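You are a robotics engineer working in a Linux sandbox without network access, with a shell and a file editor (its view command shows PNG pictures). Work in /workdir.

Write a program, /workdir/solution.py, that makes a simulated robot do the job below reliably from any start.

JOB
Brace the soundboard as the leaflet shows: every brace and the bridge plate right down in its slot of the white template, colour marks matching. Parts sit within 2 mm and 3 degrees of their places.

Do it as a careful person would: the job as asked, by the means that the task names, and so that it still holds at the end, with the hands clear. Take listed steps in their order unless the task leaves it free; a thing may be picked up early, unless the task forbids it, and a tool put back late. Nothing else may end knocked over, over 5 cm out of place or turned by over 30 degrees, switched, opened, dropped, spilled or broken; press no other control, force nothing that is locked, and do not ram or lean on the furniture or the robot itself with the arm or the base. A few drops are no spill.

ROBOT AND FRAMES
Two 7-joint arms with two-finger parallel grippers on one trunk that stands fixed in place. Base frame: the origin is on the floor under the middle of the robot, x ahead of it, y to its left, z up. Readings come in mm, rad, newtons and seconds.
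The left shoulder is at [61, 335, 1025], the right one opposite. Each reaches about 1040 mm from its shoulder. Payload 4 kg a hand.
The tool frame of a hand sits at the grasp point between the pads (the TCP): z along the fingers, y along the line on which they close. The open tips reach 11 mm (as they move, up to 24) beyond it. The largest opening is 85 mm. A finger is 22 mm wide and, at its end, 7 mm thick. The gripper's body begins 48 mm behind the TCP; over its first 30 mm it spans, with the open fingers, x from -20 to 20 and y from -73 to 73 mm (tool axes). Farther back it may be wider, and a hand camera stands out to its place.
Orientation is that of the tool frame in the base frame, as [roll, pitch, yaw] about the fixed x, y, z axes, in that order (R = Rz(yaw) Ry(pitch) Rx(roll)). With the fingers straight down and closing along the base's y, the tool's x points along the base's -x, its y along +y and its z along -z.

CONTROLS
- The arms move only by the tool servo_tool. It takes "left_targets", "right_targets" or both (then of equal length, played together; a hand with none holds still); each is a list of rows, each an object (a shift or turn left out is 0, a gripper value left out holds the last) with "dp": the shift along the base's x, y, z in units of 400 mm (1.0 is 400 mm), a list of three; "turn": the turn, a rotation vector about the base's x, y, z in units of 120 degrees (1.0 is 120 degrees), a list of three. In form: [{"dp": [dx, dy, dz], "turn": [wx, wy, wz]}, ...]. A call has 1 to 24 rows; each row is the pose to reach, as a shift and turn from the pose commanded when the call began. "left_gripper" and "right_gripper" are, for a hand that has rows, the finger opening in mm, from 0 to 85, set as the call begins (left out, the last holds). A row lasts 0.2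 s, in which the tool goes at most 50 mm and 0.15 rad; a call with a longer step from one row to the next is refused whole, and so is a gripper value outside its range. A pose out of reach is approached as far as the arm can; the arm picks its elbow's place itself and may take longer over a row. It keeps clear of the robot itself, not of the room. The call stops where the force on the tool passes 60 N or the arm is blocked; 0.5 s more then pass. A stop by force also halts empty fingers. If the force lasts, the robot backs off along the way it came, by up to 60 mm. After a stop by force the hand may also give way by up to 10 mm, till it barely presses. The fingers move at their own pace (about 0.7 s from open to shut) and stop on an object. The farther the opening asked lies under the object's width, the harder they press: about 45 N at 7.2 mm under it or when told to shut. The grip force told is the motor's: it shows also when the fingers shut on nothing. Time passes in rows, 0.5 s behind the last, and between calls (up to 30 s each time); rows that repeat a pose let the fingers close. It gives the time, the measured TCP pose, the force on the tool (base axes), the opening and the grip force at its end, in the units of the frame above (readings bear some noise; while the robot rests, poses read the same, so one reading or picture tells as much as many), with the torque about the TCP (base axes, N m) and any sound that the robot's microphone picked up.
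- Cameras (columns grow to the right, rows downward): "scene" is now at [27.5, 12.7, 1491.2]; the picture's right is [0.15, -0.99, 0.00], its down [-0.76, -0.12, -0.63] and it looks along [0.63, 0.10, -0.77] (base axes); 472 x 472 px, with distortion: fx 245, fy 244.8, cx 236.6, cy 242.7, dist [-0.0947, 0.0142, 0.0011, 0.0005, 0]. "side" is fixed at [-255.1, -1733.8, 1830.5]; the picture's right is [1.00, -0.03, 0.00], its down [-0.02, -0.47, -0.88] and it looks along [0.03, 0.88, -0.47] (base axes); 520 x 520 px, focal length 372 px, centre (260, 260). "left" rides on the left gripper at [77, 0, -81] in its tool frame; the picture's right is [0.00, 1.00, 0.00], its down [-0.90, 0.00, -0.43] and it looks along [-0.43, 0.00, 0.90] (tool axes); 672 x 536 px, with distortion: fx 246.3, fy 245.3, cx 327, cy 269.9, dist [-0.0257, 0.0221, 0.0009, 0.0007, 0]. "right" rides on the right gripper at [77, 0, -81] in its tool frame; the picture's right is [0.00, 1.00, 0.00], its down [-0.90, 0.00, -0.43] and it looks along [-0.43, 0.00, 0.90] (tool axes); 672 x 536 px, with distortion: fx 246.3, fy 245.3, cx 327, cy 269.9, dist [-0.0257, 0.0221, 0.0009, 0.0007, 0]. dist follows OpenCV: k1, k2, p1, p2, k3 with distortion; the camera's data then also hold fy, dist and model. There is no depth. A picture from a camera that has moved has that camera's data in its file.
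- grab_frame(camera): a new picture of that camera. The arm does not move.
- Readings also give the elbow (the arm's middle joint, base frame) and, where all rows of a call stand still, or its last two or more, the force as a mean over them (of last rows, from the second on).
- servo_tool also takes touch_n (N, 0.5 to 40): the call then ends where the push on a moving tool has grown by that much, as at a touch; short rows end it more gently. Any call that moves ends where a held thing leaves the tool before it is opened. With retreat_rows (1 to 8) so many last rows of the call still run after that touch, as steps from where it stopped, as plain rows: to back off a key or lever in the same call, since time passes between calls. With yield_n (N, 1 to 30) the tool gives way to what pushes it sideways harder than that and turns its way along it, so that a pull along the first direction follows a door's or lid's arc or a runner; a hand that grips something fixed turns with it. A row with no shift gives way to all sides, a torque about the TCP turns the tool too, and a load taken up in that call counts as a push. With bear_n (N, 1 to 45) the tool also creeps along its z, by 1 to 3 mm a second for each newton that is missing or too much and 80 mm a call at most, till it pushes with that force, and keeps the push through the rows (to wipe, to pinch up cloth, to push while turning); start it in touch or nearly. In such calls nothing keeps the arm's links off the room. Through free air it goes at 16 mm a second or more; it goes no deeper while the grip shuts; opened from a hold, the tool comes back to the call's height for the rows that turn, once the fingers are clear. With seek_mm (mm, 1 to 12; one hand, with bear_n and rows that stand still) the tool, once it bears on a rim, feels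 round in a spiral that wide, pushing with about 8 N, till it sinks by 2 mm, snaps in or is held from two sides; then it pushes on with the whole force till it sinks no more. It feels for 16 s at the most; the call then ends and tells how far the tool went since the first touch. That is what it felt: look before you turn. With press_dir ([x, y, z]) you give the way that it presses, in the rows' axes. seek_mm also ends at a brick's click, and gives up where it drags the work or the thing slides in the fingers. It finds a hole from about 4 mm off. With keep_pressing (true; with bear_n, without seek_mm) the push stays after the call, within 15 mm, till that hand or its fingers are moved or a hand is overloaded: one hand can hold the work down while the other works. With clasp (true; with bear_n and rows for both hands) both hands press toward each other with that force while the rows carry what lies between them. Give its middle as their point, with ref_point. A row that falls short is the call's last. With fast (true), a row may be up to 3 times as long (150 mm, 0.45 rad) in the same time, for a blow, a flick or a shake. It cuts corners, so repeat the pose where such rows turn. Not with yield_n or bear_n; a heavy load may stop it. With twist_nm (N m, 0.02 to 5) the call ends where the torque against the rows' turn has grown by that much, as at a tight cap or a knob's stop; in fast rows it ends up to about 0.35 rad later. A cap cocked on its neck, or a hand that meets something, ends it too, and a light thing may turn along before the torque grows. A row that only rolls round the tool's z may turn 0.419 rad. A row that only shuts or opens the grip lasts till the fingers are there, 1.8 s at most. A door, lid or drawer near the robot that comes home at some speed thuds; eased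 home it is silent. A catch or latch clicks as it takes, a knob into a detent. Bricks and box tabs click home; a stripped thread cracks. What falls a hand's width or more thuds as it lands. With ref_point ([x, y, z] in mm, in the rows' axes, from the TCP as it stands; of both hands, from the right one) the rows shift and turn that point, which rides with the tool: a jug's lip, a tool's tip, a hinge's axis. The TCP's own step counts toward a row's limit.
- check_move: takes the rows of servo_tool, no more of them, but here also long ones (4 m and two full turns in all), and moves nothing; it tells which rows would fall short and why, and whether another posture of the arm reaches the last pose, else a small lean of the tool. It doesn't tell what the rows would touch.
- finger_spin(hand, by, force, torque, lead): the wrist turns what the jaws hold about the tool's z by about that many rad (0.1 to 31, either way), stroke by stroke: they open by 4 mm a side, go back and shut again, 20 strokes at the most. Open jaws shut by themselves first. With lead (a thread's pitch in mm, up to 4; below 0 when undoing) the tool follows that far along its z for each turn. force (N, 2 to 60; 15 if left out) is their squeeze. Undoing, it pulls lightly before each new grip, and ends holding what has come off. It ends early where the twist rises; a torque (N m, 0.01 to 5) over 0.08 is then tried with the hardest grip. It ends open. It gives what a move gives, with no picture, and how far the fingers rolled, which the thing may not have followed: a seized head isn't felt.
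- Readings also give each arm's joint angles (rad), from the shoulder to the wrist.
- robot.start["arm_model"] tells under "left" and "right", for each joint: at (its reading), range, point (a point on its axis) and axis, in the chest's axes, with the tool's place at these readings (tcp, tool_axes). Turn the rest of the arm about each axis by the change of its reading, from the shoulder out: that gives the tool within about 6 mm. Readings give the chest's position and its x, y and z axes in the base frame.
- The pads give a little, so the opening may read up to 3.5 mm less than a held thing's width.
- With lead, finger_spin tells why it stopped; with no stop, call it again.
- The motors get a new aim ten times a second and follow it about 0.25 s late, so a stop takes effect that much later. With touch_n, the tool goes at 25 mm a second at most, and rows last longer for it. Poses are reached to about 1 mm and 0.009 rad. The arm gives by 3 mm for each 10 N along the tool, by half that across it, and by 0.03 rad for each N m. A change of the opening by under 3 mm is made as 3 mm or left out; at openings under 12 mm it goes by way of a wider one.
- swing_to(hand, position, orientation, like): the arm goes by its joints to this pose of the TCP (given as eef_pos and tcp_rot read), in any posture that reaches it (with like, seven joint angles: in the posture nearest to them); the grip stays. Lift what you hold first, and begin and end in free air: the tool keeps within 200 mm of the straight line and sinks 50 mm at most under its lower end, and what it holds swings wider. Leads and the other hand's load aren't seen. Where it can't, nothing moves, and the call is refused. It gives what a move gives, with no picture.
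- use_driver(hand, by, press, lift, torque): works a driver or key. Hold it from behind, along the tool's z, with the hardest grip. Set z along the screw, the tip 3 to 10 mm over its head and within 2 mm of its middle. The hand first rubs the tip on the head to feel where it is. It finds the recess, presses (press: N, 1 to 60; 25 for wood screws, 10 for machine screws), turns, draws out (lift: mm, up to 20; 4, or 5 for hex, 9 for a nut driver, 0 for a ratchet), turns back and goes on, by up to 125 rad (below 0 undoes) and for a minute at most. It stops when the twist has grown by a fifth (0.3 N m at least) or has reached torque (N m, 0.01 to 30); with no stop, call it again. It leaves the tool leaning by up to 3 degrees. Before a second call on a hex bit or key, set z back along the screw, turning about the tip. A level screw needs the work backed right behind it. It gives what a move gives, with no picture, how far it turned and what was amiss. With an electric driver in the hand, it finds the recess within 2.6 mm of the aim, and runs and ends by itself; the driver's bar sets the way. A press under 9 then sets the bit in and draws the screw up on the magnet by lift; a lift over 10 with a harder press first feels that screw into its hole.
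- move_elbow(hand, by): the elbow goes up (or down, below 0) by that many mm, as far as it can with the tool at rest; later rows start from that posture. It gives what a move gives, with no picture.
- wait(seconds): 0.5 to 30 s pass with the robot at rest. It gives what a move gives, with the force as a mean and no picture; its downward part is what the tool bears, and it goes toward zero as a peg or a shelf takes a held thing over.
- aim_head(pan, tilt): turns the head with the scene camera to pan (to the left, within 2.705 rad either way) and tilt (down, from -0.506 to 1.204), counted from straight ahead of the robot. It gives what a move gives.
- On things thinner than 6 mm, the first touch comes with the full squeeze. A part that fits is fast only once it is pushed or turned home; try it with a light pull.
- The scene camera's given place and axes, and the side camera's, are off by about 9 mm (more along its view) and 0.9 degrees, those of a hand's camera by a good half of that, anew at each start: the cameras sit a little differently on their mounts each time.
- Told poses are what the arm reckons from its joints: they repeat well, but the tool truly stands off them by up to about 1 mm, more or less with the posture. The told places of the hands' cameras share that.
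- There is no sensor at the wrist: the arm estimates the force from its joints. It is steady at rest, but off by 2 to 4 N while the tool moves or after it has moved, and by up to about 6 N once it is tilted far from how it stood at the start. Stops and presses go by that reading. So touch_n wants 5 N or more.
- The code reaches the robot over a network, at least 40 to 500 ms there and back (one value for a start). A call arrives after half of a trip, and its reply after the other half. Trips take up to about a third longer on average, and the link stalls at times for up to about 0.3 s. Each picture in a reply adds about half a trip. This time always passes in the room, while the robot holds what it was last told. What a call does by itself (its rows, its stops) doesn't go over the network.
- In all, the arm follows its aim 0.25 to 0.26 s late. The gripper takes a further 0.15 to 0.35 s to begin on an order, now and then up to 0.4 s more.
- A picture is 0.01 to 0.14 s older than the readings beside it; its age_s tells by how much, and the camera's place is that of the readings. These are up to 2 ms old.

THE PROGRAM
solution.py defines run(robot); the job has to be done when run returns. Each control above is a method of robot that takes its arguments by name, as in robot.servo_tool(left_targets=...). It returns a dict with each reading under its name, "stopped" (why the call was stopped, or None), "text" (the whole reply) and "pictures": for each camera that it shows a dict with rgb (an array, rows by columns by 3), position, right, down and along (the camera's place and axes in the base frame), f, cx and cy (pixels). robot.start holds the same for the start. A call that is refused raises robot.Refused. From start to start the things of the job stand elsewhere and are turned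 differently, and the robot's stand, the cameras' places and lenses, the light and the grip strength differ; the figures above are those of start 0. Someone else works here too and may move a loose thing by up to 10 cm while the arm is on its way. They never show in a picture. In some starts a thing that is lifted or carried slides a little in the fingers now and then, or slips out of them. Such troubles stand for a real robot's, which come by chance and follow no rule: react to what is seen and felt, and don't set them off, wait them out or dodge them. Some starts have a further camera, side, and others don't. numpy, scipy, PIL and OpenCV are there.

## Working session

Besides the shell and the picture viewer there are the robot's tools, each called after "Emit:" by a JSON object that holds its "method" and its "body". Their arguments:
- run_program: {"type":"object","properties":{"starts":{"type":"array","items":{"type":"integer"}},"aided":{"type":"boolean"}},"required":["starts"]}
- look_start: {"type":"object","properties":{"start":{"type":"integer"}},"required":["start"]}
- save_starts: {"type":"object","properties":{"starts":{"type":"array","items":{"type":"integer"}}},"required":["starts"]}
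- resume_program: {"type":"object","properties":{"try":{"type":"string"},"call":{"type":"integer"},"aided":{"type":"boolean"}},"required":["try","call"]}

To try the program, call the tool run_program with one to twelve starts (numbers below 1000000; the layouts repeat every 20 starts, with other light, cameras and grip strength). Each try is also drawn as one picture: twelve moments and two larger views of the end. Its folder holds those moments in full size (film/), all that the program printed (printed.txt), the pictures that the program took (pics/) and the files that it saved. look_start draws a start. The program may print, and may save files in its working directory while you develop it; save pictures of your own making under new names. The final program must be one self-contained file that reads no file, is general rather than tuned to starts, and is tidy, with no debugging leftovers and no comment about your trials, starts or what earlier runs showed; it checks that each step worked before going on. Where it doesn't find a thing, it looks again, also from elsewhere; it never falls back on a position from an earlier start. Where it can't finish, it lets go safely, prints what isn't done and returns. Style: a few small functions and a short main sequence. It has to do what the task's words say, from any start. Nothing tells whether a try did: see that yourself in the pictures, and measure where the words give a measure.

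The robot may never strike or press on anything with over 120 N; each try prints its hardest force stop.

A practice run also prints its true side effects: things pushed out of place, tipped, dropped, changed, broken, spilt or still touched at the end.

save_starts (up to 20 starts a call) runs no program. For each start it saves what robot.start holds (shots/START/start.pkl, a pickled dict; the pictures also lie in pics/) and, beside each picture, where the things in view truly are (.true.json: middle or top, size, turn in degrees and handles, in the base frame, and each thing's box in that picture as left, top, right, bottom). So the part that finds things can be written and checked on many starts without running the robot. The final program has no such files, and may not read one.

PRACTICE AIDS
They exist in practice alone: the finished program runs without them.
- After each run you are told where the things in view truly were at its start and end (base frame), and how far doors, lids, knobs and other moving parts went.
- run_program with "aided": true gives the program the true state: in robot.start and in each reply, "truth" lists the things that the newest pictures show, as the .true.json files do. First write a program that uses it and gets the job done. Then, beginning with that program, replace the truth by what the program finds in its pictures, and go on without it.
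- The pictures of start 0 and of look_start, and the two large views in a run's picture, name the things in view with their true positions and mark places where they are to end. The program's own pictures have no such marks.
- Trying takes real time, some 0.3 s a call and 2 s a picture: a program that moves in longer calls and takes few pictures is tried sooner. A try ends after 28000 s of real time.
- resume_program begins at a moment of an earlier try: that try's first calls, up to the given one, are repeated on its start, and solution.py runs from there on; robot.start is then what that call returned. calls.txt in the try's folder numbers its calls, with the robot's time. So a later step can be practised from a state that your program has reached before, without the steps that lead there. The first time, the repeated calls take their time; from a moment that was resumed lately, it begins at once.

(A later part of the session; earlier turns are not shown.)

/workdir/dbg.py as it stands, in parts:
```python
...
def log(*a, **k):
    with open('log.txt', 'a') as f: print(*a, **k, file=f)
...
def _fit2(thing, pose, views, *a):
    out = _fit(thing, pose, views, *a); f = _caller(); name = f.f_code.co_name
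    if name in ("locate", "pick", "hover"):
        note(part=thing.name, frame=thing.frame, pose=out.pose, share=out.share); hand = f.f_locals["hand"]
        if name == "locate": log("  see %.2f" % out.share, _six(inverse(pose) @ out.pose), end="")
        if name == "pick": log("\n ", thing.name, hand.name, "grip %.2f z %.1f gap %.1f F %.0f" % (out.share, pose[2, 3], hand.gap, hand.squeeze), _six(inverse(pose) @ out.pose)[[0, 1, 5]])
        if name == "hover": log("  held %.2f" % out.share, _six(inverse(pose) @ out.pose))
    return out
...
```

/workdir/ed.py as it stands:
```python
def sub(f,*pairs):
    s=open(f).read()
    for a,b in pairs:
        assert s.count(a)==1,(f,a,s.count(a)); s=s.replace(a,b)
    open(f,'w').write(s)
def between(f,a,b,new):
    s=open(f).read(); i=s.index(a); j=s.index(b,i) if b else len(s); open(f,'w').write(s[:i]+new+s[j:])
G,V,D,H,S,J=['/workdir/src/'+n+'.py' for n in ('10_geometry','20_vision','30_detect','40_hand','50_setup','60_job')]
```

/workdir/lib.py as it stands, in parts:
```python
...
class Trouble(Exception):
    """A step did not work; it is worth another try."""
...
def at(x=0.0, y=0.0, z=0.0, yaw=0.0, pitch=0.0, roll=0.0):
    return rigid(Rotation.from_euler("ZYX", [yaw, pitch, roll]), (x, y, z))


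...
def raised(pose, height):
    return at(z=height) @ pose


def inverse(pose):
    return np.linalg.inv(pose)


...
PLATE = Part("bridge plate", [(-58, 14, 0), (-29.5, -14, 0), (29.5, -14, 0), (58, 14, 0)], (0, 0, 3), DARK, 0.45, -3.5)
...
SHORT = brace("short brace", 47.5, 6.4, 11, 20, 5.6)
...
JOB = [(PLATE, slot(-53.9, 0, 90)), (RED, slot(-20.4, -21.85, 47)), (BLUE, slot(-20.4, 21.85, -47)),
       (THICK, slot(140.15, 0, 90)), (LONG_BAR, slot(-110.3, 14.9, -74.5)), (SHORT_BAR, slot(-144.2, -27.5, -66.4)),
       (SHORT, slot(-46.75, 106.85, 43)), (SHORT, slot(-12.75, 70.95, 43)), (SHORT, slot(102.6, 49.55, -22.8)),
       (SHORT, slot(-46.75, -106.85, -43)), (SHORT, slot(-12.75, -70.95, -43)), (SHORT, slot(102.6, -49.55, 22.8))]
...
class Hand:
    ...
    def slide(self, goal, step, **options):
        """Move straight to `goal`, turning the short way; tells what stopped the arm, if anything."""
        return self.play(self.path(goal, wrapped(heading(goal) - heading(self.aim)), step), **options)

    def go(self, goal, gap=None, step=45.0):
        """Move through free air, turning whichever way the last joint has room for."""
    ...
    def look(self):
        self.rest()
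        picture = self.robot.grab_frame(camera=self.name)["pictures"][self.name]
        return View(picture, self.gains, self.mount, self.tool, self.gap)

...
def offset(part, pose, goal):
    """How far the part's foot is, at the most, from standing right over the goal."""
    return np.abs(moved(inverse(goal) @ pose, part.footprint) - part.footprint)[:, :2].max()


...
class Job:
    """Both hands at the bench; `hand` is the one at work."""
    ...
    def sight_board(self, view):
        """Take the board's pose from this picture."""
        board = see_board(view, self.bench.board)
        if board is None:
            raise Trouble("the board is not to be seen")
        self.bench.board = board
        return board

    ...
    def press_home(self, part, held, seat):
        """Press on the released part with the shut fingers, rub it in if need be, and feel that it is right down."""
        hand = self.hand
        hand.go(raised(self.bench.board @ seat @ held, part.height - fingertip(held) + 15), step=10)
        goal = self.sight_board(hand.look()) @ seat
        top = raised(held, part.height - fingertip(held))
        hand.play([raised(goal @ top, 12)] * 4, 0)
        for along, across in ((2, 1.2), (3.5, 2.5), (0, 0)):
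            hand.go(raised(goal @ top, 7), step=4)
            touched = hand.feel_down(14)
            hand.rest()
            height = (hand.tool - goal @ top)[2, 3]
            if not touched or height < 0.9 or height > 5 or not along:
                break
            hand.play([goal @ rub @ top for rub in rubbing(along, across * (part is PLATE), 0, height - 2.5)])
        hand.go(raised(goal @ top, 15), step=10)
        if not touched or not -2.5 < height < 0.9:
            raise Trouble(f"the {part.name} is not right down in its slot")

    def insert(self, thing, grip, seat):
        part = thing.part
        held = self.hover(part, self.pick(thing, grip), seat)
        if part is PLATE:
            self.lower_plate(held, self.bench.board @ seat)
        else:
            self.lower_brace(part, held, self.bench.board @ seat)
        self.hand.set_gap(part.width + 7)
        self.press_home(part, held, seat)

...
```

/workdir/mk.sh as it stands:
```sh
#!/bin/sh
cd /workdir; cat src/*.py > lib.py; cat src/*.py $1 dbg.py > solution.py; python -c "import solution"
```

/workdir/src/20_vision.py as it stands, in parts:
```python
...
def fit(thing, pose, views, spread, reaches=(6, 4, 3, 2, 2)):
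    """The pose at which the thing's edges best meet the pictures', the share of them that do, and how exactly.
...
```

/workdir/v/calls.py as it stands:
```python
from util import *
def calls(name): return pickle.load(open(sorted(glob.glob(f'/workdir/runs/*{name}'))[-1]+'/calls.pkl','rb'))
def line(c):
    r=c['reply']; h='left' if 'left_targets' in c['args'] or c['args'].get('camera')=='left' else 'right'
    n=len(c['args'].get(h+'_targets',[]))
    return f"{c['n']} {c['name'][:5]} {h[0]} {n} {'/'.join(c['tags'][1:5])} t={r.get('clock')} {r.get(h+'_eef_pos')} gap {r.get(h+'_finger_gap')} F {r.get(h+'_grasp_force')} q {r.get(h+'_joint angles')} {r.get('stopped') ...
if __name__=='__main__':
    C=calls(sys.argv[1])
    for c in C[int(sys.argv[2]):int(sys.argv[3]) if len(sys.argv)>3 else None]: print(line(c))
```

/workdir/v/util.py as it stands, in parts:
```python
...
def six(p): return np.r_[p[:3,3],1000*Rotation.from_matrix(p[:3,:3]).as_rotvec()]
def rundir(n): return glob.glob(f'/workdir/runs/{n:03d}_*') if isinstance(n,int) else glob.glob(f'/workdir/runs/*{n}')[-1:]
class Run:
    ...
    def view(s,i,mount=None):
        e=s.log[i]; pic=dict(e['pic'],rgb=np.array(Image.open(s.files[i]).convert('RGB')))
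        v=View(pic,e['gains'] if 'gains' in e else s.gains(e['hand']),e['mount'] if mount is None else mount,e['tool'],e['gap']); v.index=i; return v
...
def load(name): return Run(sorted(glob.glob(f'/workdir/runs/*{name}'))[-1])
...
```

View /workdir/v/a.png

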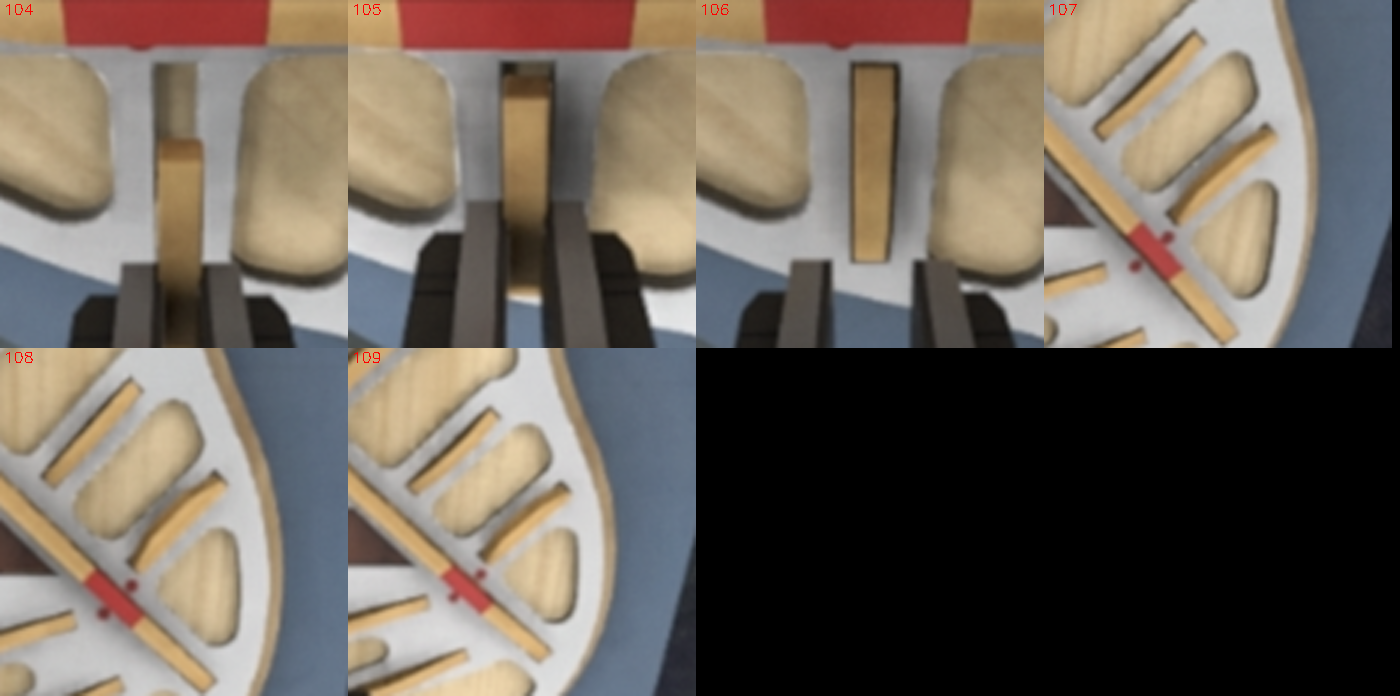

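```bash
cd /workdir/v; python - <<'E'
from hunt import *
from calls import calls,line
C=calls('033_start204')
for c in C[538:554]+C[511:518]:
    y=c['reply']; h='left'
    if c['name']!='grab_frame': print(c['n'],c['name'][:5],len(c['args'].get('left_targets',[])),c['tags'][1:3],y['clock'],y[h+'_eef_pos'],y[h+'_tcp_rot'],y[h+'_finger_gap'],y[h+'_grasp_force'],y[h+'_contact_force'],y['stopped'], [l for l in y['text'].split('\n') if 'sound' in l or 'hear' in l])
r=load('033_start204'); b=r.log[-3]['notes']['board']
V=[r.view(i) for i in(107,108,109)]
for k,(p,s) in enumerate(JOB):
    f=fit(p,b@s,V,(2,2,3,.5,.1,.05),(3,2,2)); print(p.name[:10],'%.2f %.2f'%(f.share,f.exactness),six(inverse(b@s)@f.pose))
E
```

```text
540 servo 8 ['play', 'slide'] 719.7 [493.6, 78.2, 793.2] [-3.138, 0.26, 0.822] 6.5 29.6 [-1.1, -0.9, 0.5] stopped in row 8 (left hand): the force on the tool changed by as much as was asked; the commanded pose now lies on the row's line, as far along as the tool got []
541 wait 0 ['rest', 'lower_brace'] 720.8 [493.6, 78.2, 793.2] [-3.138, 0.26, 0.822] 6.5 29.4 [-0.9, -0.9, 0.1] None []
542 servo 1 ['play', 'set_gap'] 721.9 [493.6, 78.1, 793.3] [-3.138, 0.26, 0.822] 12.8 0.1 [-0.6, -1.4, -0.1] None []
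543 servo 3 ['play', 'go'] 723.1 [493.1, 78.3, 815.0] [-3.138, 0.258, 0.822] 12.8 0.0 [0.0, -1.1, -1.6] None []
544 wait 0 ['insert', 'work_on'] 724.1 [493.5, 78.5, 814.7] [-3.138, 0.258, 0.831] 12.8 0.0 [0.5, -1.0, -0.5] None []
546 servo 4 ['play', 'press_home'] 725.6 [493.6, 78.5, 811.5] [-3.138, 0.258, 0.831] 0.0 24.5 [1.1, -0.7, -1.1] None []
547 servo 2 ['play', 'go'] 726.6 [493.1, 78.1, 806.5] [-3.138, 0.26, 0.831] 0.0 24.4 [-1.0, -1.9, 0.4] None []
548 servo 10 ['play', 'slide'] 729.0 [493.6, 78.1, 799.1] [-3.138, 0.258, 0.831] 0.0 19.8 [-0.7, -0.6, 2.0] stopped in row 9 (left hand): the force on the tool changed by as much as was asked; the commanded pose now lies on the row's line, as far along as the tool got []
549 wait 0 ['rest', 'press_home'] 730.0 [493.6, 78.0, 799.2] [-3.138, 0.258, 0.831] 0.0 19.5 [-0.6, -0.7, 1.8] None []
550 servo 2 ['play', 'go'] 731.0 [493.4, 78.6, 815.2] [-3.14, 0.258, 0.822] 0.0 24.3 [-0.8, -1.7, -0.5] None []
551 servo 2 ['play', 'go'] 731.9 [493.0, 78.9, 887.1] [-3.14, 0.257, 0.822] 0.0 23.9 [-1.1, -0.9, -0.6] None []
552 servo 19 ['play', 'go'] 736.3 [650.9, 103.4, 1000.4] [3.141, 0.004, -1.575] 0.0 24.1 [-1.0, -2.3, -0.1] None []
553 wait 0 ['inspect', '<lambda>'] 737.4 [651.0, 103.6, 1000.3] [3.141, 0.004, -1.571] 0.0 24.8 [-1.7, -2.0, -0.7] None []
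512 servo 4 ['play', 'press_home'] 680.1 [673.4, 44.1, 810.7] [3.139, 0.086, 2.32] 0.0 21.8 [-0.7, -1.0, -0.7] None []
513 servo 2 ['play', 'go'] 681.0 [673.8, 44.3, 805.6] [3.139, 0.086, 2.32] 0.0 22.0 [-1.4, -1.1, -1.2] None []
514 servo 10 ['play', 'slide'] 683.5 [673.6, 44.4, 798.0] [3.139, 0.086, 2.32] 0.0 20.0 [-1.8, 0.2, 0.2] stopped in row 10 (left hand): the force on the tool changed by as much as was asked; the commanded pose now lies on the row's line, as far along as the tool got []
515 wait 0 ['rest', 'press_home'] 684.6 [673.6, 44.5, 798.0] [3.139, 0.086, 2.32] 0.0 19.8 [-1.8, 0.2, 0.1] None []
516 servo 2 ['play', 'go'] 685.5 [673.7, 44.7, 813.5] [3.139, 0.086, 2.32] 0.0 22.6 [-0.8, -0.3, -0.5] None []
517 servo 1 ['play', 'go'] 686.3 [672.8, 45.4, 856.0] [3.139, 0.086, 2.32] 0.0 21.9 [-0.7, -1.0, -0.7] None []
518 servo 20 ['play', 'go'] 691.0 [675.3, 275.2, 866.0] [-3.049, 0.111, -0.318] 18.0 0.1 [-0.8, -1.4, -0.8] None []
bridge pla 0.97 0.91 [ -0.12  -0.08   2.13 -48.64  -0.82   0.07]
red cross  0.65 0.82 [ 1.86 -0.15  3.5   3.58 -3.79  0.37]
blue cross 0.65 0.73 [  1.91   0.07   4.07 -18.18  -7.45  -1.47]
thick uppe 0.88 0.47 [  0.15  -0.24   4.42 -30.02  -0.67   2.61]
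long tone  0.82 0.44 [  1.    -0.7    1.97 -28.37  14.36  -3.79]
short tone 0.84 0.52 [   0.91   -1.31    1.26 -155.42   22.4   -10.52]
short brac 0.91 0.72 [ -0.59   0.66   2.76 165.55  47.92  23.86]
short brac 0.98 0.77 [ 0.36  0.43  1.65 43.22 20.99  2.26]
short brac 0.85 0.78 [ 0.1   0.32  1.2  -2.87 24.31  6.69]
short brac 0.72 0.57 [  0.39  -1.49  -2.13 -44.43 -73.47 -11.36]
short brac 0.92 0.70 [  0.2   -0.81   1.78 -52.87  26.11  -8.09]
short brac 0.86 0.73 [ -0.1   -0.4    1.19 -22.99  24.81   3.07]
```

```bash
cd /workdir/v; cat > post.py <<'E'
from hunt import *
from multiprocessing import Pool
import collections
def one(d):
    r=Run(d); out=[]
    for i,e in enumerate(r.log):
        if e['tags'][0]=='press_home' and 'board' in e['notes']:
            b=e['notes']['board']; k=min(range(12),key=lambda k:np.linalg.norm((b@JOB[k][1]-e['tool'])[:2,3])); p,s=JOB[k]
            f=fit(p,b@s,[r.view(i)],(.3,3,.3,.02,.002,.02),(8,6,4,3,2,2)); out.append((p.name,f.share,f.exactness,offset(p,f.pose,b@s),*six(inverse(b@s)@f.pose),d[-12:],i,e['tags'][1]))
    return out
if __name__=='__main__':
    cv2.setNumThreads(1)
    A=sum(Pool(2).map(one,rundir(32)+rundir(33)),[]); D=collections.defaultdict(list)
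    for a in A: D[a[0]].append(a)
    for k,L in D.items():
        M=np.array([a[1:10] for a in L]); print(k,len(L),'share',np.percentile(M[:,0],(0,10,50)),'exact',np.percentile(M[:,1],(0,10,50)),'off',np.percentile(M[:,2],(50,90,100)),'y',np.percentile(abs(M[:,4]),(50,90,100)))
    for a in sorted(A,key=lambda a:-a[3])[:8]+sorted(A,key=lambda a:a[2])[:6]: print(a[0],np.array(a[1:10]),a[10:])
E
python post.py
```

```text
bridge plate 20 share [0.69 0.76 0.86] exact [0.33 0.46 0.6 ] off [0.61 0.75 1.44] y [0.14 0.23 1.28]
red cross brace 20 share [0.99 0.99 1.  ] exact [0.92 0.95 0.96] off [0.52 0.66 0.71] y [0.22 0.4  0.44]
blue cross brace 20 share [0.88 0.89 0.89] exact [0.84 0.86 0.87] off [0.45 0.55 0.69] y [0.24 0.42 0.46]
thick upper brace 20 share [0.5 0.5 1. ] exact [0.92 0.93 0.95] off [0.38 0.48 0.52] y [0.15 0.31 0.46]
long tone bar 20 share [0.42 1.   1.  ] exact [0.88 0.95 0.98] off [0.35 0.43 0.51] y [0.17 0.38 0.43]
short tone bar 20 share [1. 1. 1.] exact [0.91 0.94 0.96] off [0.34 0.49 0.62] y [0.15 0.37 0.45]
short brace 113 share [0.25 0.5  0.62] exact [0.59 0.73 0.77] off [0.3  0.46 0.74] y [0.17 0.38 0.65]
bridge plate [ 0.69  0.68  1.44  0.36  1.28  0.3   2.66  0.42 -2.7 ] ('032_start152', 22, 'insert')
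bridge plate [ 0.88  0.61  0.77 -0.71  0.25  0.36  4.28 -0.3   4.26] ('033_start206', 22, 'insert')
bridge plate [  0.76   0.53   0.75   0.32   0.13   0.25   4.79  -0.1  -10.62] ('032_start158', 22, 'insert')
short brace [ 0.75  0.8   0.74  0.15  0.65  0.1   4.25 -0.05 -3.99] ('032_start157', 171, 'insert')
bridge plate [ 0.83  0.6   0.73  0.65  0.13  0.39 -0.94  0.17 -5.81] ('033_start209', 22, 'insert')
red cross brace [ 0.99  0.95  0.71  0.71 -0.44 -0.08 -5.36  0.68 -1.16] ('033_start202', 40, 'insert')
blue cross brace [ 0.89  0.88  0.69 -0.69 -0.33 -0.03 -2.74  0.78  0.97] ('033_start205', 34, 'insert')
red cross brace [1.   0.96 0.69 0.69 0.1  0.02 1.59 0.67 0.87] ('032_start146', 46, 'insert')
bridge plate [ 0.76  0.33  0.5  -0.42  0.14  0.32 -4.8   0.1   5.49] ('033_start202', 22, 'insert')
bridge plate [ 0.76  0.36  0.6   0.53  0.22  0.4  -7.06 -0.34 -5.26] ('032_start154', 34, 'insert')
bridge plate [ 0.88  0.47  0.55 -0.49  0.17  0.36 -3.24  0.23  4.16] ('033_start203', 22, 'insert')
bridge plate [ 0.83  0.48  0.51 -0.43  0.13  0.31 -5.24  0.07  5.42] ('033_start205', 22, 'insert')
bridge plate [ 0.85  0.49  0.64 -0.59  0.07  0.26  0.28 -0.59  2.92] ('032_start157', 22, 'insert')
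bridge plate [ 0.85  0.51  0.6   0.53  0.15  0.36 -2.87 -0.03 -5.47] ('033_start219', 22, 'insert')
```

```bash
cd /workdir; python - <<'E'
from ed import *
sub(J,("""            raise Trouble(f"the {part.name} is not right down in its slot")
""",'''            raise Trouble(f"the {part.name} is not right down in its slot")
        self.check_seat(part, seat)

    def check_seat(self, part, seat):
        """See that the part stands straight in its slot, now that the fingers are off it."""
        view = self.hand.look()
        goal = self.sight_board(view) @ seat
        pose, _, exactness = fit(part, goal, [view], (0.3, 3, 0.3, 0.02, 0.002, 0.02), (8, 6, 4, 3, 2, 2))
        if offset(part, pose, goal) > 1.8 or exactness < (0.2 if part is PLATE else 0.5):
            raise Trouble(f"the {part.name} does not stand straight in its slot")
'''))
sub('dbg.py',('if name in ("locate", "pick", "hover"):','if name in ("locate", "pick", "hover", "check_seat"):'),('hand = f.f_locals["hand"]','hand = f.f_locals.get("hand")'),
('        if name == "hover": log','        if name == "check_seat": log("  seat %.2f %.2f" % (out.exactness, offset(thing, out.pose, pose)))\n        if name == "hover": log'))
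E
cat > sab_lean.py <<'E'


import random as _random, os as _os
_R = _random.Random(_os.urandom(8))
_SAB = dict(left=4)
_check = Job.check_seat
def _check2(self, part, seat):
    if _SAB["left"] > 0 and part is not PLATE and part.mark is None and _R.random() < (0.5 if part is SHORT else 0.3):
        _SAB["left"] -= 1; hand = self.hand; back = hand.aim; side = _R.choice((-1, 1)); push = _R.uniform(4, 8)
        y = (self.bench.board @ seat)[:3, 1] * side
        start = at(*-y * (11 + part.width / 2)) @ back
        hand.go(start); hand.slide(raised(start, -18.5), 6)
        hand.slide(at(*y * (4 + push)) @ hand.aim, 3, touch_n=10); hand.slide(raised(hand.aim, 18), 6); hand.go(back)
        log("LEAN", part.name, round(push, 1))
    return _check(self, part, seat)
Job.check_seat = _check2
E
./mk.sh sab_lean.py
```

```text
(no output)
```

Emit:
{"method": "run_program", "body": {"starts": [161,167,168,170,171]}}

```text
start 161: the program ran to its end; ended at 1100 s after 812 calls; force stops 0; side effects: none; picture: runs/034_start161/film.png
truly, at the start (base frame, mm): red-marked cross brace middle [487.0, 330.0, 747.0], turned 4.0 degrees; blue-marked cross brace middle [444.0, -172.0, 747.0], turned -7.0 degrees; thick upper brace middle [397.0, -218.0, 748.0], turned 1.0 degrees; long tone bar middle [405.0, 384.0, 747.0], turned 10.0 degrees; short tone bar middle [356.0, 471.0, 747.0], turned -34.0 degrees; short brace middle [588.0, 389.0, 745.0], turned -128.0 degrees; short brace middle [541.0, 439.0, 745.0], turned 20.0 degrees; short brace middle [475.0, 445.0, 745.0], turned 48.0 degrees; short brace middle [389.0, -252.0, 745.0], turned -18.0 degrees; short brace middle [379.0, -324.0, 745.0], turned -20.0 degrees; short brace middle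 [505.0, -303.0, 745.0], turned 21.0 degrees; rosewood bridge plate middle [626.0, -267.0, 759.0], turned -2.0 degrees; wing nut middle [502.0, 722.0, 759.0], turned -48.0 degrees; wing nut middle [457.0, 722.0, 759.0], turned -48.0 degrees; brass locating pin middle [550.0, 752.0, 766.0], turned -90.0 degrees; spruce soundboard middle [452.0, 91.0, 754.0], turned -90.0 degrees
truly, at the end (base frame, mm): red-marked cross brace middle [431.0, 103.0, 770.0], turned -43.0 degrees; blue-marked cross brace middle [474.0, 103.0, 770.0], turned -137.0 degrees; thick upper brace middle [452.0, -58.0, 771.0], turned 0.0 degrees; long tone bar middle [467.0, 192.0, 769.0], turned -164.0 degrees; short tone bar middle [424.0, 226.0, 769.0], turned -157.0 degrees; short brace middle [345.0, 129.0, 768.0], turned 47.0 degrees; short brace middle [523.0, 95.0, 768.0], turned -47.0 degrees; short brace middle [559.0, 129.0, 768.0], turned -47.0 degrees; short brace middle [402.0, -20.0, 768.0], turned 113.0 degrees; short brace middle [501.0, -21.0, 768.0], turned -113.0 degrees; short brace middle [381.0, 95.0, 768.0], turned -133.0 degrees; rosewood bridge plate middle [452.0, 136.0, 764.0], turned -90.0 degrees; spruce soundboard middle [452.0, 91.0, 754.0], turned -90.0 degrees; blue fret eraser middle [547.0, -630.0, 752.0], turned -97.0 degrees; brass slide middle [567.0, -715.0, 769.0], turned -90.0 degrees; leaflet middle [749.0, 82.0, 873.0], turned -89.0 degrees
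Trouble: the short brace does not stand straight in its slot.
Trouble: there is no room to grip the short brace.
Trouble: the short brace is not between the fingers.
Trouble: the short brace does not stand straight in its slot.
Trouble: the short brace is not between the fingers.
Trouble: the short brace does not stand straight in its slot.

start 167: the program ran to its end; ended at 1197 s after 918 calls; force stops 0; side effects: none; picture: runs/034_start167/film.png
truly, at the start (base frame, mm): red-marked cross brace middle [569.0, 243.0, 747.0], turned 4.0 degrees; blue-marked cross brace middle [612.0, -254.0, 747.0], turned 3.0 degrees; thick upper brace middle [462.0, -314.0, 748.0], turned 2.0 degrees; long tone bar middle [511.0, 390.0, 747.0], turned 168.0 degrees; short tone bar middle [515.0, 330.0, 747.0], turned 161.0 degrees; short brace middle [623.0, 289.0, 745.0], turned 24.0 degrees; short brace middle [738.0, 349.0, 745.0], turned 15.0 degrees; short brace middle [674.0, 342.0, 745.0], turned -78.0 degrees; short brace middle [507.0, -356.0, 745.0], turned -12.0 degrees; short brace middle [397.0, -358.0, 745.0], turned -51.0 degrees; short brace middle [671.0, -377.0, 745.0], turned 1.0 degrees; rosewood bridge plate middle [770.0, -369.0, 759.0], turned -7.0 degrees; spruce soundboard middle [552.0, -9.0, 754.0], turned -90.0 degrees; wing nut middle [557.0, 622.0, 759.0], turned -48.0 degrees; wing nut middle [602.0, 622.0, 759.0], turned -48.0 degrees; brass locating pin middle [650.0, 652.0, 766.0], turned -90.0 degrees
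truly, at the end (base frame, mm): red-marked cross brace middle [530.0, 3.0, 770.0], turned -43.0 degrees; blue-marked cross brace middle [574.0, 3.0, 770.0], turned -137.0 degrees; thick upper brace middle [552.0, -158.0, 771.0], turned 180.0 degrees; long tone bar middle [568.0, 93.0, 769.0], turned -164.0 degrees; short tone bar middle [525.0, 127.0, 769.0], turned -156.0 degrees; short brace middle [502.0, -120.0, 768.0], turned 112.0 degrees; short brace middle [445.0, 29.0, 768.0], turned -133.0 degrees; short brace middle [481.0, -5.0, 768.0], turned -133.0 degrees; short brace middle [623.0, -5.0, 768.0], turned -47.0 degrees; short brace middle [602.0, -121.0, 768.0], turned 68.0 degrees; short brace middle [658.0, 29.0, 768.0], turned -47.0 degrees; rosewood bridge plate middle [552.0, 36.0, 764.0], turned -91.0 degrees; spruce soundboard middle [552.0, -9.0, 754.0], turned -90.0 degrees; leaflet middle [849.0, 106.0, 873.0], turned -85.0 degrees; blue fret eraser middle [647.0, -730.0, 752.0], turned -97.0 degrees; brass slide middle [667.0, -815.0, 769.0], turned -90.0 degrees
Trouble: the short brace does not stand straight in its slot.
Trouble: the short brace does not stand straight in its slot.
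Trouble: the short brace is not between the fingers.
Trouble: the short brace does not stand straight in its slot.
Trouble: the short brace is not between the fingers.
Trouble: the short brace is not between the fingers.
Trouble: the short brace is not between the fingers.

start 168: the program ran to its end; ended at 1385 s after 1048 calls; force stops 0; side effects: none; picture: runs/034_start168/film.png
truly, at the start (base frame, mm): red-marked cross brace middle [520.0, 224.0, 747.0], turned 2.0 degrees; blue-marked cross brace middle [543.0, -257.0, 747.0], turned 2.0 degrees; thick upper brace middle [481.0, -326.0, 748.0], turned -3.0 degrees; long tone bar middle [759.0, 299.0, 747.0], turned -85.0 degrees; short tone bar middle [423.0, 367.0, 747.0], turned -18.0 degrees; short brace middle [514.0, 325.0, 745.0], turned -84.0 degrees; short brace middle [668.0, 309.0, 745.0], turned -10.0 degrees; short brace middle [676.0, 371.0, 745.0], turned -121.0 degrees; short brace middle [451.0, -287.0, 745.0], turned -3.0 degrees; short brace middle [439.0, -411.0, 745.0], turned 168.0 degrees; short brace middle [611.0, -301.0, 745.0], turned 15.0 degrees; rosewood bridge plate middle [706.0, -361.0, 759.0], turned -16.0 degrees; spruce soundboard middle [552.0, -9.0, 754.0], turned -90.0 degrees; wing nut middle [557.0, 622.0, 759.0], turned -48.0 degrees; wing nut middle [602.0, 622.0, 759.0], turned -48.0 degrees; brass locating pin middle [650.0, 652.0, 766.0], turned -90.0 degrees
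truly, at the end (base frame, mm): red-marked cross brace middle [530.0, 3.0, 770.0], turned -43.0 degrees; blue-marked cross brace middle [574.0, 2.0, 770.0], turned -137.0 degrees; thick upper brace middle [553.0, -158.0, 771.0], turned 0.0 degrees; long tone bar middle [566.0, 92.0, 769.0], turned 16.0 degrees; short tone bar middle [524.0, 126.0, 769.0], turned -156.0 degrees; short brace middle [659.0, 29.0, 768.0], turned -47.0 degrees; short brace middle [481.0, -5.0, 768.0], turned -133.0 degrees; short brace middle [445.0, 29.0, 768.0], turned 47.0 degrees; short brace middle [502.0, -121.0, 768.0], turned 113.0 degrees; short brace middle [602.0, -120.0, 768.0], turned 67.0 degrees; short brace middle [623.0, -5.0, 768.0], turned -47.0 degrees; rosewood bridge plate middle [552.0, 36.0, 764.0], turned -90.0 degrees; spruce soundboard middle [552.0, -9.0, 754.0], turned -90.0 degrees; leaflet middle [895.0, -54.0, 873.0], turned -85.0 degrees; blue fret eraser middle [647.0, -730.0, 752.0], turned -97.0 degrees; brass slide middle [667.0, -815.0, 769.0], turned -90.0 degrees
Trouble: the left arm stopped: stopped in row 2 (left hand): the held thing left the tool; the commanded pose is now the measured one.
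Trouble: the short brace does not stand straight in its slot.
Trouble: the right arm stopped: stopped in row 4 (right hand): the held thing left the tool; the commanded pose is now the measured one.
Trouble: the right arm stopped: stopped in row 6 (right hand): the held thing left the tool; the commanded pose is now the measured one.
Trouble: the short brace does not stand straight in its slot.
Trouble: the short brace is not between the fingers.
Trouble: there is no room to grip the short brace.
Trouble: the short brace does not stand straight in its slot.
Trouble: the short tone bar is not between the fingers.

start 170: the program ran to its end; ended at 1119 s after 770 calls; force stops 0; side effects: none; picture: runs/034_start170/film.png
truly, at the start (base frame, mm): red-marked cross brace middle [708.0, 355.0, 747.0], turned -2.0 degrees; blue-marked cross brace middle [595.0, -142.0, 747.0], turned -1.0 degrees; thick upper brace middle [539.0, -223.0, 748.0], turned -1.0 degrees; long tone bar middle [539.0, 539.0, 747.0], turned -59.0 degrees; short tone bar middle [526.0, 423.0, 747.0], turned -10.0 degrees; short brace middle [638.0, 454.0, 745.0], turned -2.0 degrees; short brace middle [691.0, 472.0, 745.0], turned 90.0 degrees; short brace middle [726.0, 397.0, 745.0], turned 29.0 degrees; short brace middle [482.0, -268.0, 745.0], turned -3.0 degrees; short brace middle [443.0, -311.0, 745.0], turned 159.0 degrees; short brace middle [481.0, -180.0, 745.0], turned -21.0 degrees; rosewood bridge plate middle [840.0, -249.0, 759.0], turned -29.0 degrees; wing nut middle [607.0, 722.0, 759.0], turned -48.0 degrees; wing nut middle [652.0, 722.0, 759.0], turned -48.0 degrees; wing nut middle [607.0, 780.0, 759.0], turned -70.0 degrees; brass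 locating pin middle [700.0, 752.0, 766.0], turned -90.0 degrees
truly, at the end (base frame, mm): red-marked cross brace middle [580.0, 103.0, 770.0], turned -43.0 degrees; blue-marked cross brace middle [624.0, 103.0, 770.0], turned -137.0 degrees; thick upper brace middle [603.0, -58.0, 771.0], turned -180.0 degrees; long tone bar middle [617.0, 193.0, 769.0], turned -164.0 degrees; short tone bar middle [573.0, 228.0, 770.0], turned -156.0 degrees; short brace middle [708.0, 129.0, 768.0], turned -47.0 degrees; short brace middle [672.0, 95.0, 768.0], turned -46.0 degrees; short brace middle [495.0, 129.0, 768.0], turned -133.0 degrees; short brace middle [552.0, -21.0, 768.0], turned 113.0 degrees; short brace middle [652.0, -20.0, 768.0], turned -113.0 degrees; short brace middle [531.0, 94.0, 768.0], turned -133.0 degrees; rosewood bridge plate middle [602.0, 136.0, 764.0], turned -90.0 degrees; spruce soundboard middle [602.0, 91.0, 754.0], turned -90.0 degrees; leaflet middle [912.0, 97.0, 873.0], turned -78.0 degrees; blue fret eraser middle [697.0, -630.0, 752.0], turned -97.0 degrees; brass slide middle [717.0, -715.0, 769.0], turned -90.0 degrees
Trouble: the blue cross brace is no longer where it was seen.
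Trouble: the thick upper brace does not stand straight in its slot.
Trouble: the thick upper brace does not stand straight in its slot.
Trouble: the thick upper brace is not between the fingers.
Trouble: the long tone bar does not stand straight in its slot.
Trouble: there is no room to grip the long tone bar.
Trouble: there is no room to grip the long tone bar.
Trouble: the long tone bar is not between the fingers.

start 171: the program ran to its end; ended at 1362 s after 1039 calls; force stops 1, the hardest at 60 N; side effects: none; picture: runs/034_start171/film.png
truly, at the start (base frame, mm): red-marked cross brace middle [535.0, 371.0, 747.0], turned -1.0 degrees; blue-marked cross brace middle [546.0, -166.0, 747.0], turned -3.0 degrees; thick upper brace middle [572.0, -223.0, 748.0], turned -8.0 degrees; long tone bar middle [497.0, 417.0, 747.0], turned 1.0 degrees; short tone bar middle [461.0, 472.0, 747.0], turned 157.0 degrees; short brace middle [640.0, 342.0, 745.0], turned -3.0 degrees; short brace middle [661.0, 407.0, 745.0], turned -4.0 degrees; short brace middle [653.0, 480.0, 745.0], turned -62.0 degrees; short brace middle [489.0, -311.0, 745.0], turned -5.0 degrees; short brace middle [401.0, -288.0, 745.0], turned 175.0 degrees; short brace middle [602.0, -299.0, 745.0], turned 30.0 degrees; rosewood bridge plate middle [794.0, -217.0, 759.0], turned -36.0 degrees; spruce soundboard middle [552.0, 91.0, 754.0], turned -90.0 degrees; wing nut middle [557.0, 722.0, 759.0], turned -48.0 degrees
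truly, at the end (base frame, mm): red-marked cross brace middle [530.0, 102.0, 770.0], turned -43.0 degrees; blue-marked cross brace middle [574.0, 102.0, 770.0], turned -137.0 degrees; thick upper brace middle [553.0, -58.0, 771.0], turned 180.0 degrees; long tone bar middle [567.0, 193.0, 770.0], turned 16.0 degrees; short tone bar middle [524.0, 227.0, 769.0], turned -156.0 degrees; short brace middle [653.0, 480.0, 745.0], turned -62.0 degrees; short brace middle [413.0, 330.0, 743.0], turned 180.0 degrees; short brace middle [602.0, -299.0, 745.0], turned 30.0 degrees; rosewood bridge plate middle [552.0, 136.0, 764.0], turned -90.0 degrees; wing nut middle [557.0, 722.0, 759.0], turned -48.0 degrees; wing nut middle [602.0, 722.0, 759.0], turned -48.0 degrees; blue fret eraser middle [647.0, -630.0, 752.0], turned -97.0 degrees; wing nut middle [557.0, 780.0, 759.0], turned -70.0 degrees; wing nut middle [602.0, 780.0, 759.0], turned -70.0 degrees; brass slide middle [667.0, -715.0, 769.0], turned -90.0 degrees; wing nut board middle [602.0, 780.0, 750.0], turned -90.0 degrees
Trouble: the left arm stopped: it fell short.
Trouble: the short brace does not stand straight in its slot.
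Trouble: the short brace does not stand straight in its slot.
Trouble: the short brace is not between the fingers.
Trouble: the short brace is not between the fingers.
Trouble: the short brace is not between the fingers.
Trouble: the short brace is not between the fingers.
Trouble: the short brace is not between the fingers.
Trouble: the short brace is not between the fingers.
Trouble: the short brace is not between the fingers.
Trouble: the short brace is not between the fingers.
Trouble: the short brace is not between the fingers.
Trouble: the short brace is not between the fingers.
Trouble: the short brace is not between the fingers.
Stopped, as no try was left. Not in place: short brace, short brace, short brace, short brace.
```

```bash
cd /workdir; for s in 161 167 168 170 171; do echo == $s; grep -A1 LEAN runs/034_start$s/log.txt | grep -v "^--" | tr '\n' ' '; echo; echo -n "all: "; grep "  seat" runs/034_start$s/log.txt | awk '{printf "%s/%s ",$2,$3}'; echo; done; grep -n -A30 "LEAN short brace" runs/034_start171/log.txt | cut -c1-210 | tail -50 | head -42; grep -n -B3 -A3 "fell short" runs/034_start171/log.txt | cut -c1-200
```

```text
== 161
LEAN short brace 5.7   seat 0.27 0.11 LEAN short brace 6.6   seat 0.22 0.18 LEAN short brace 7.9   seat 0.61 0.17 LEAN short brace 7.0   seat 0.36 0.23 
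all: 0.74/0.78 0.97/0.49 0.79/0.69 0.99/0.32 0.98/0.41 0.97/0.33 0.27/0.11 0.22/0.18 0.72/0.17 0.61/0.34 0.51/0.54 0.61/0.17 0.36/0.23 0.59/0.50 0.62/0.21 
== 167
LEAN short brace 4.1   seat 0.59 0.38 LEAN short brace 4.3   seat 0.41 0.21 LEAN short brace 7.1   seat 0.37 0.44 LEAN short brace 4.9   seat 0.29 0.74 
all: 0.72/0.67 0.97/0.40 0.76/0.64 0.97/0.59 0.85/0.57 0.96/0.57 0.59/0.38 0.73/0.27 0.41/0.21 0.70/0.13 0.37/0.44 0.29/0.74 0.63/0.31 0.56/0.12 0.67/0.13 
== 168
LEAN short tone bar 6.5   seat 0.61 0.82 LEAN short brace 7.6   seat 0.32 0.67 LEAN short brace 5.5   seat 0.22 0.33 LEAN short brace 4.3   seat 0.39 0.26 
all: 0.75/0.85 0.98/0.41 0.77/0.56 0.98/0.26 0.98/0.13 0.61/0.82 0.78/0.43 0.64/0.14 0.32/0.67 0.22/0.33 0.59/0.22 0.59/0.12 0.39/0.26 0.63/0.44 0.58/0.21 0.85/0.67 
== 170
LEAN thick upper brace 5.2   seat 0.43 1.37 LEAN thick upper brace 7.8   seat 0.48 1.27 LEAN long tone bar 5.0   seat 0.35 3.40 LEAN short tone bar 7.3   seat 0.59 1.03 
all: 0.55/1.42 0.98/0.55 0.79/0.55 0.43/1.37 0.48/1.27 0.96/0.63 0.35/3.40 0.93/0.39 0.59/1.03 0.76/0.30 0.69/0.23 0.65/0.36 0.55/0.27 0.73/0.32 0.54/0.22 
== 171
LEAN long tone bar 6.0   seat 0.54 0.34 LEAN short brace 4.4   seat 0.33 0.31 LEAN short brace 6.2   seat 0.33 0.44 
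all: 0.63/1.15 0.97/0.57 0.78/0.43 0.99/0.47 0.54/0.34 0.92/0.57 0.33/0.31 0.52/0.51 0.57/0.47 0.33/0.44 
59:LEAN short brace 4.4
60-  seat 0.33 0.31
61-TROUBLE the short brace does not stand straight in its slot
62-survey left [659.41 126.59 739.76] [('short b~', 661, 131, 763)]
63-survey left [662.93 149.24 739.76] [('short b', 660, 129, 764)]
64-  drag [ 0.24 -0.46 -0.52  0.78  5.35  1.01]
65-  felt -0.95
66-  seat 0.52 0.51
67-  see 1.00 [ 1.33  0.12 -0.02  0.    0.03 -2.05]  see 1.00 [ 0.09  0.07  0.01  0.    0.07 -1.04]
68-  short brace right grip 1.00 z 740.2 gap 6.4 F 34 [ 0.14 -0.09 -0.58]
69-  held 0.70 [ 0.07 -0.01 -0.07  0.05  0.    0.05]
70-   down [ 0.46 -0.11  1.48  1.6   1.09  3.76]
71-  felt -0.05
72-  seat 0.57 0.47
73-  see 1.00 [-0.73 -0.43 -0.12 -0.    0.05 -2.15]  see 0.88 [-0.02  0.04 -0.06 -0.    0.02 -0.4 ]
74-  short brace right grip 1.00 z 739.9 gap 6.4 F 34 [ 0.22 -0.37  0.36]
75-  held 1.00 [ 0.26 -0.01 -2.29  0.04  0.87  0.04]
76-   down [-0.22 -0.3  -0.13  0.46  0.96 -1.61]
77-  felt -0.91
78:LEAN short brace 6.2
79-  seat 0.33 0.44
80-TROUBLE the short brace does not stand straight in its slot
81-survey left [639.77 117.98 739.76] [('short b~', 622, 93, 766)]
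82-survey left [661.91 100.88 739.76] [('short b~', 622, 94, 766)]
83-  see 1.00 [ -0.3    0.08  -2.85  -0.   106.28  11.6 ]  see 0.90 [-0.31  0.08  2.83 -0.   70.97 -6.45]
84-  short brace left grip 0.58 z 766.5 gap 12.2 F 23 [ 0.42  0.47 -8.72]
85-TROUBLE the short brace is not between the fingers
86-survey left [519.14  82.26 739.76] [('short b~', 530, 78, 773)]
87-survey left [487.65  69.27 739.76] [('short b~', 531, 78, 771)]
88-  drag [ -96.29  -20.     28.72   -0.2  -152.66    0.1 ]
89-  laid out
90-survey left [413.99  53.51 739.76] [('short b', 655, 399, 747), ('short b~', 528, 78, 771)]
91-survey left [661.91 441.46 739.76] []
92-survey left [559.43  81.29 739.76] [('short b~', 529, 79, 771)]
93-survey left [484.73  73.15 739.76] [('short b~', 528, 79, 770)]
94-  see 0.71 [ 1.58 -0.38  2.18  0.   56.52 37.23]  see 0.53 [-0.81  0.05 -0.26 -0.   47.88 -6.83]TROUBLE the short brace is not between the fingers
95-survey left [500.52  59.84 739.76] [('short b~', 525, 76, 773)]
96-survey left [481.88  67.93 739.76] [('short b~', 525, 77, 772)]
97-  see 0.67 [ -0.58   0.2   -0.77   0.   -85.34 -16.62]  see 0.48 [  0.23   0.     0.5   -0.   -22.88   1.92]TROUBLE the short brace is not between the fingers
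98-survey left [518.13  80.83 739.76] [('short b~', 524, 77, 769)]
99-survey left [480.01  69.93 739.76] [('short b~', 524, 77, 771)]
100-  see 0.71 [  -0.68   -0.02   -0.8    -0.   -100.83  -15.11]  see 0.46 [  0.16   0.16   0.45   0.   -20.32  -6.8 ]TROUBLE the short brace is not between the fingers
11-   plate [-0.08 -0.3   6.21 -2.09 -5.5   0.54]
12-  felt -0.29
13-  seat 0.63 1.15
14:  see 1.00 [-0.3  -0.25 -0.01  0.    0.05  0.14]  see 0.48 [-0.   -0.   -0.    0.    0.01 -0.  ]TROUBLE the left arm stopped: it fell short
15-survey left [518.39 384.95 739.76] [('red cro~', 486, 377, 740)]
16-survey left [476.41 420.87 739.76] [('red cro~', 486, 377, 741)]
17-  see 0.99 [-0.4  -0.02 -0.49 -0.    0.15 -0.87]  see 0.99 [0.15 0.12 0.   0.   0.26 0.23]
```

```bash
cd /workdir; ls; wc -l src/*; cat mk.sh; cat ed.py
```

```text
base_explore.py
dbg.py
ed.py
exp1.py
lib.py
mk.sh
old
pics
runs
sab.py
sab_lean.py
sab_plate.py
sab_wall.py
shots
solution.py
src
start0
v
x_settle.py
x_survey.py
   47 src/00_head.py
  271 src/10_geometry.py
  149 src/20_vision.py
  121 src/30_detect.py
  142 src/40_hand.py
   35 src/50_setup.py
  461 src/60_job.py
 1226 total
#!/bin/sh
cd /workdir; cat src/*.py > lib.py; cat src/*.py $1 dbg.py > solution.py; python -c "import solution"
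def sub(f,*pairs):
    s=open(f).read()
    for a,b in pairs:
        assert s.count(a)==1,(f,a,s.count(a)); s=s.replace(a,b)
    open(f,'w').write(s)
def between(f,a,b,new):
    s=open(f).read(); i=s.index(a); j=s.index(b,i) if b else len(s); open(f,'w').write(s[:i]+new+s[j:])
G,V,D,H,S,J=['/workdir/src/'+n+'.py' for n in ('10_geometry','20_vision','30_detect','40_hand','50_setup','60_job')]
```

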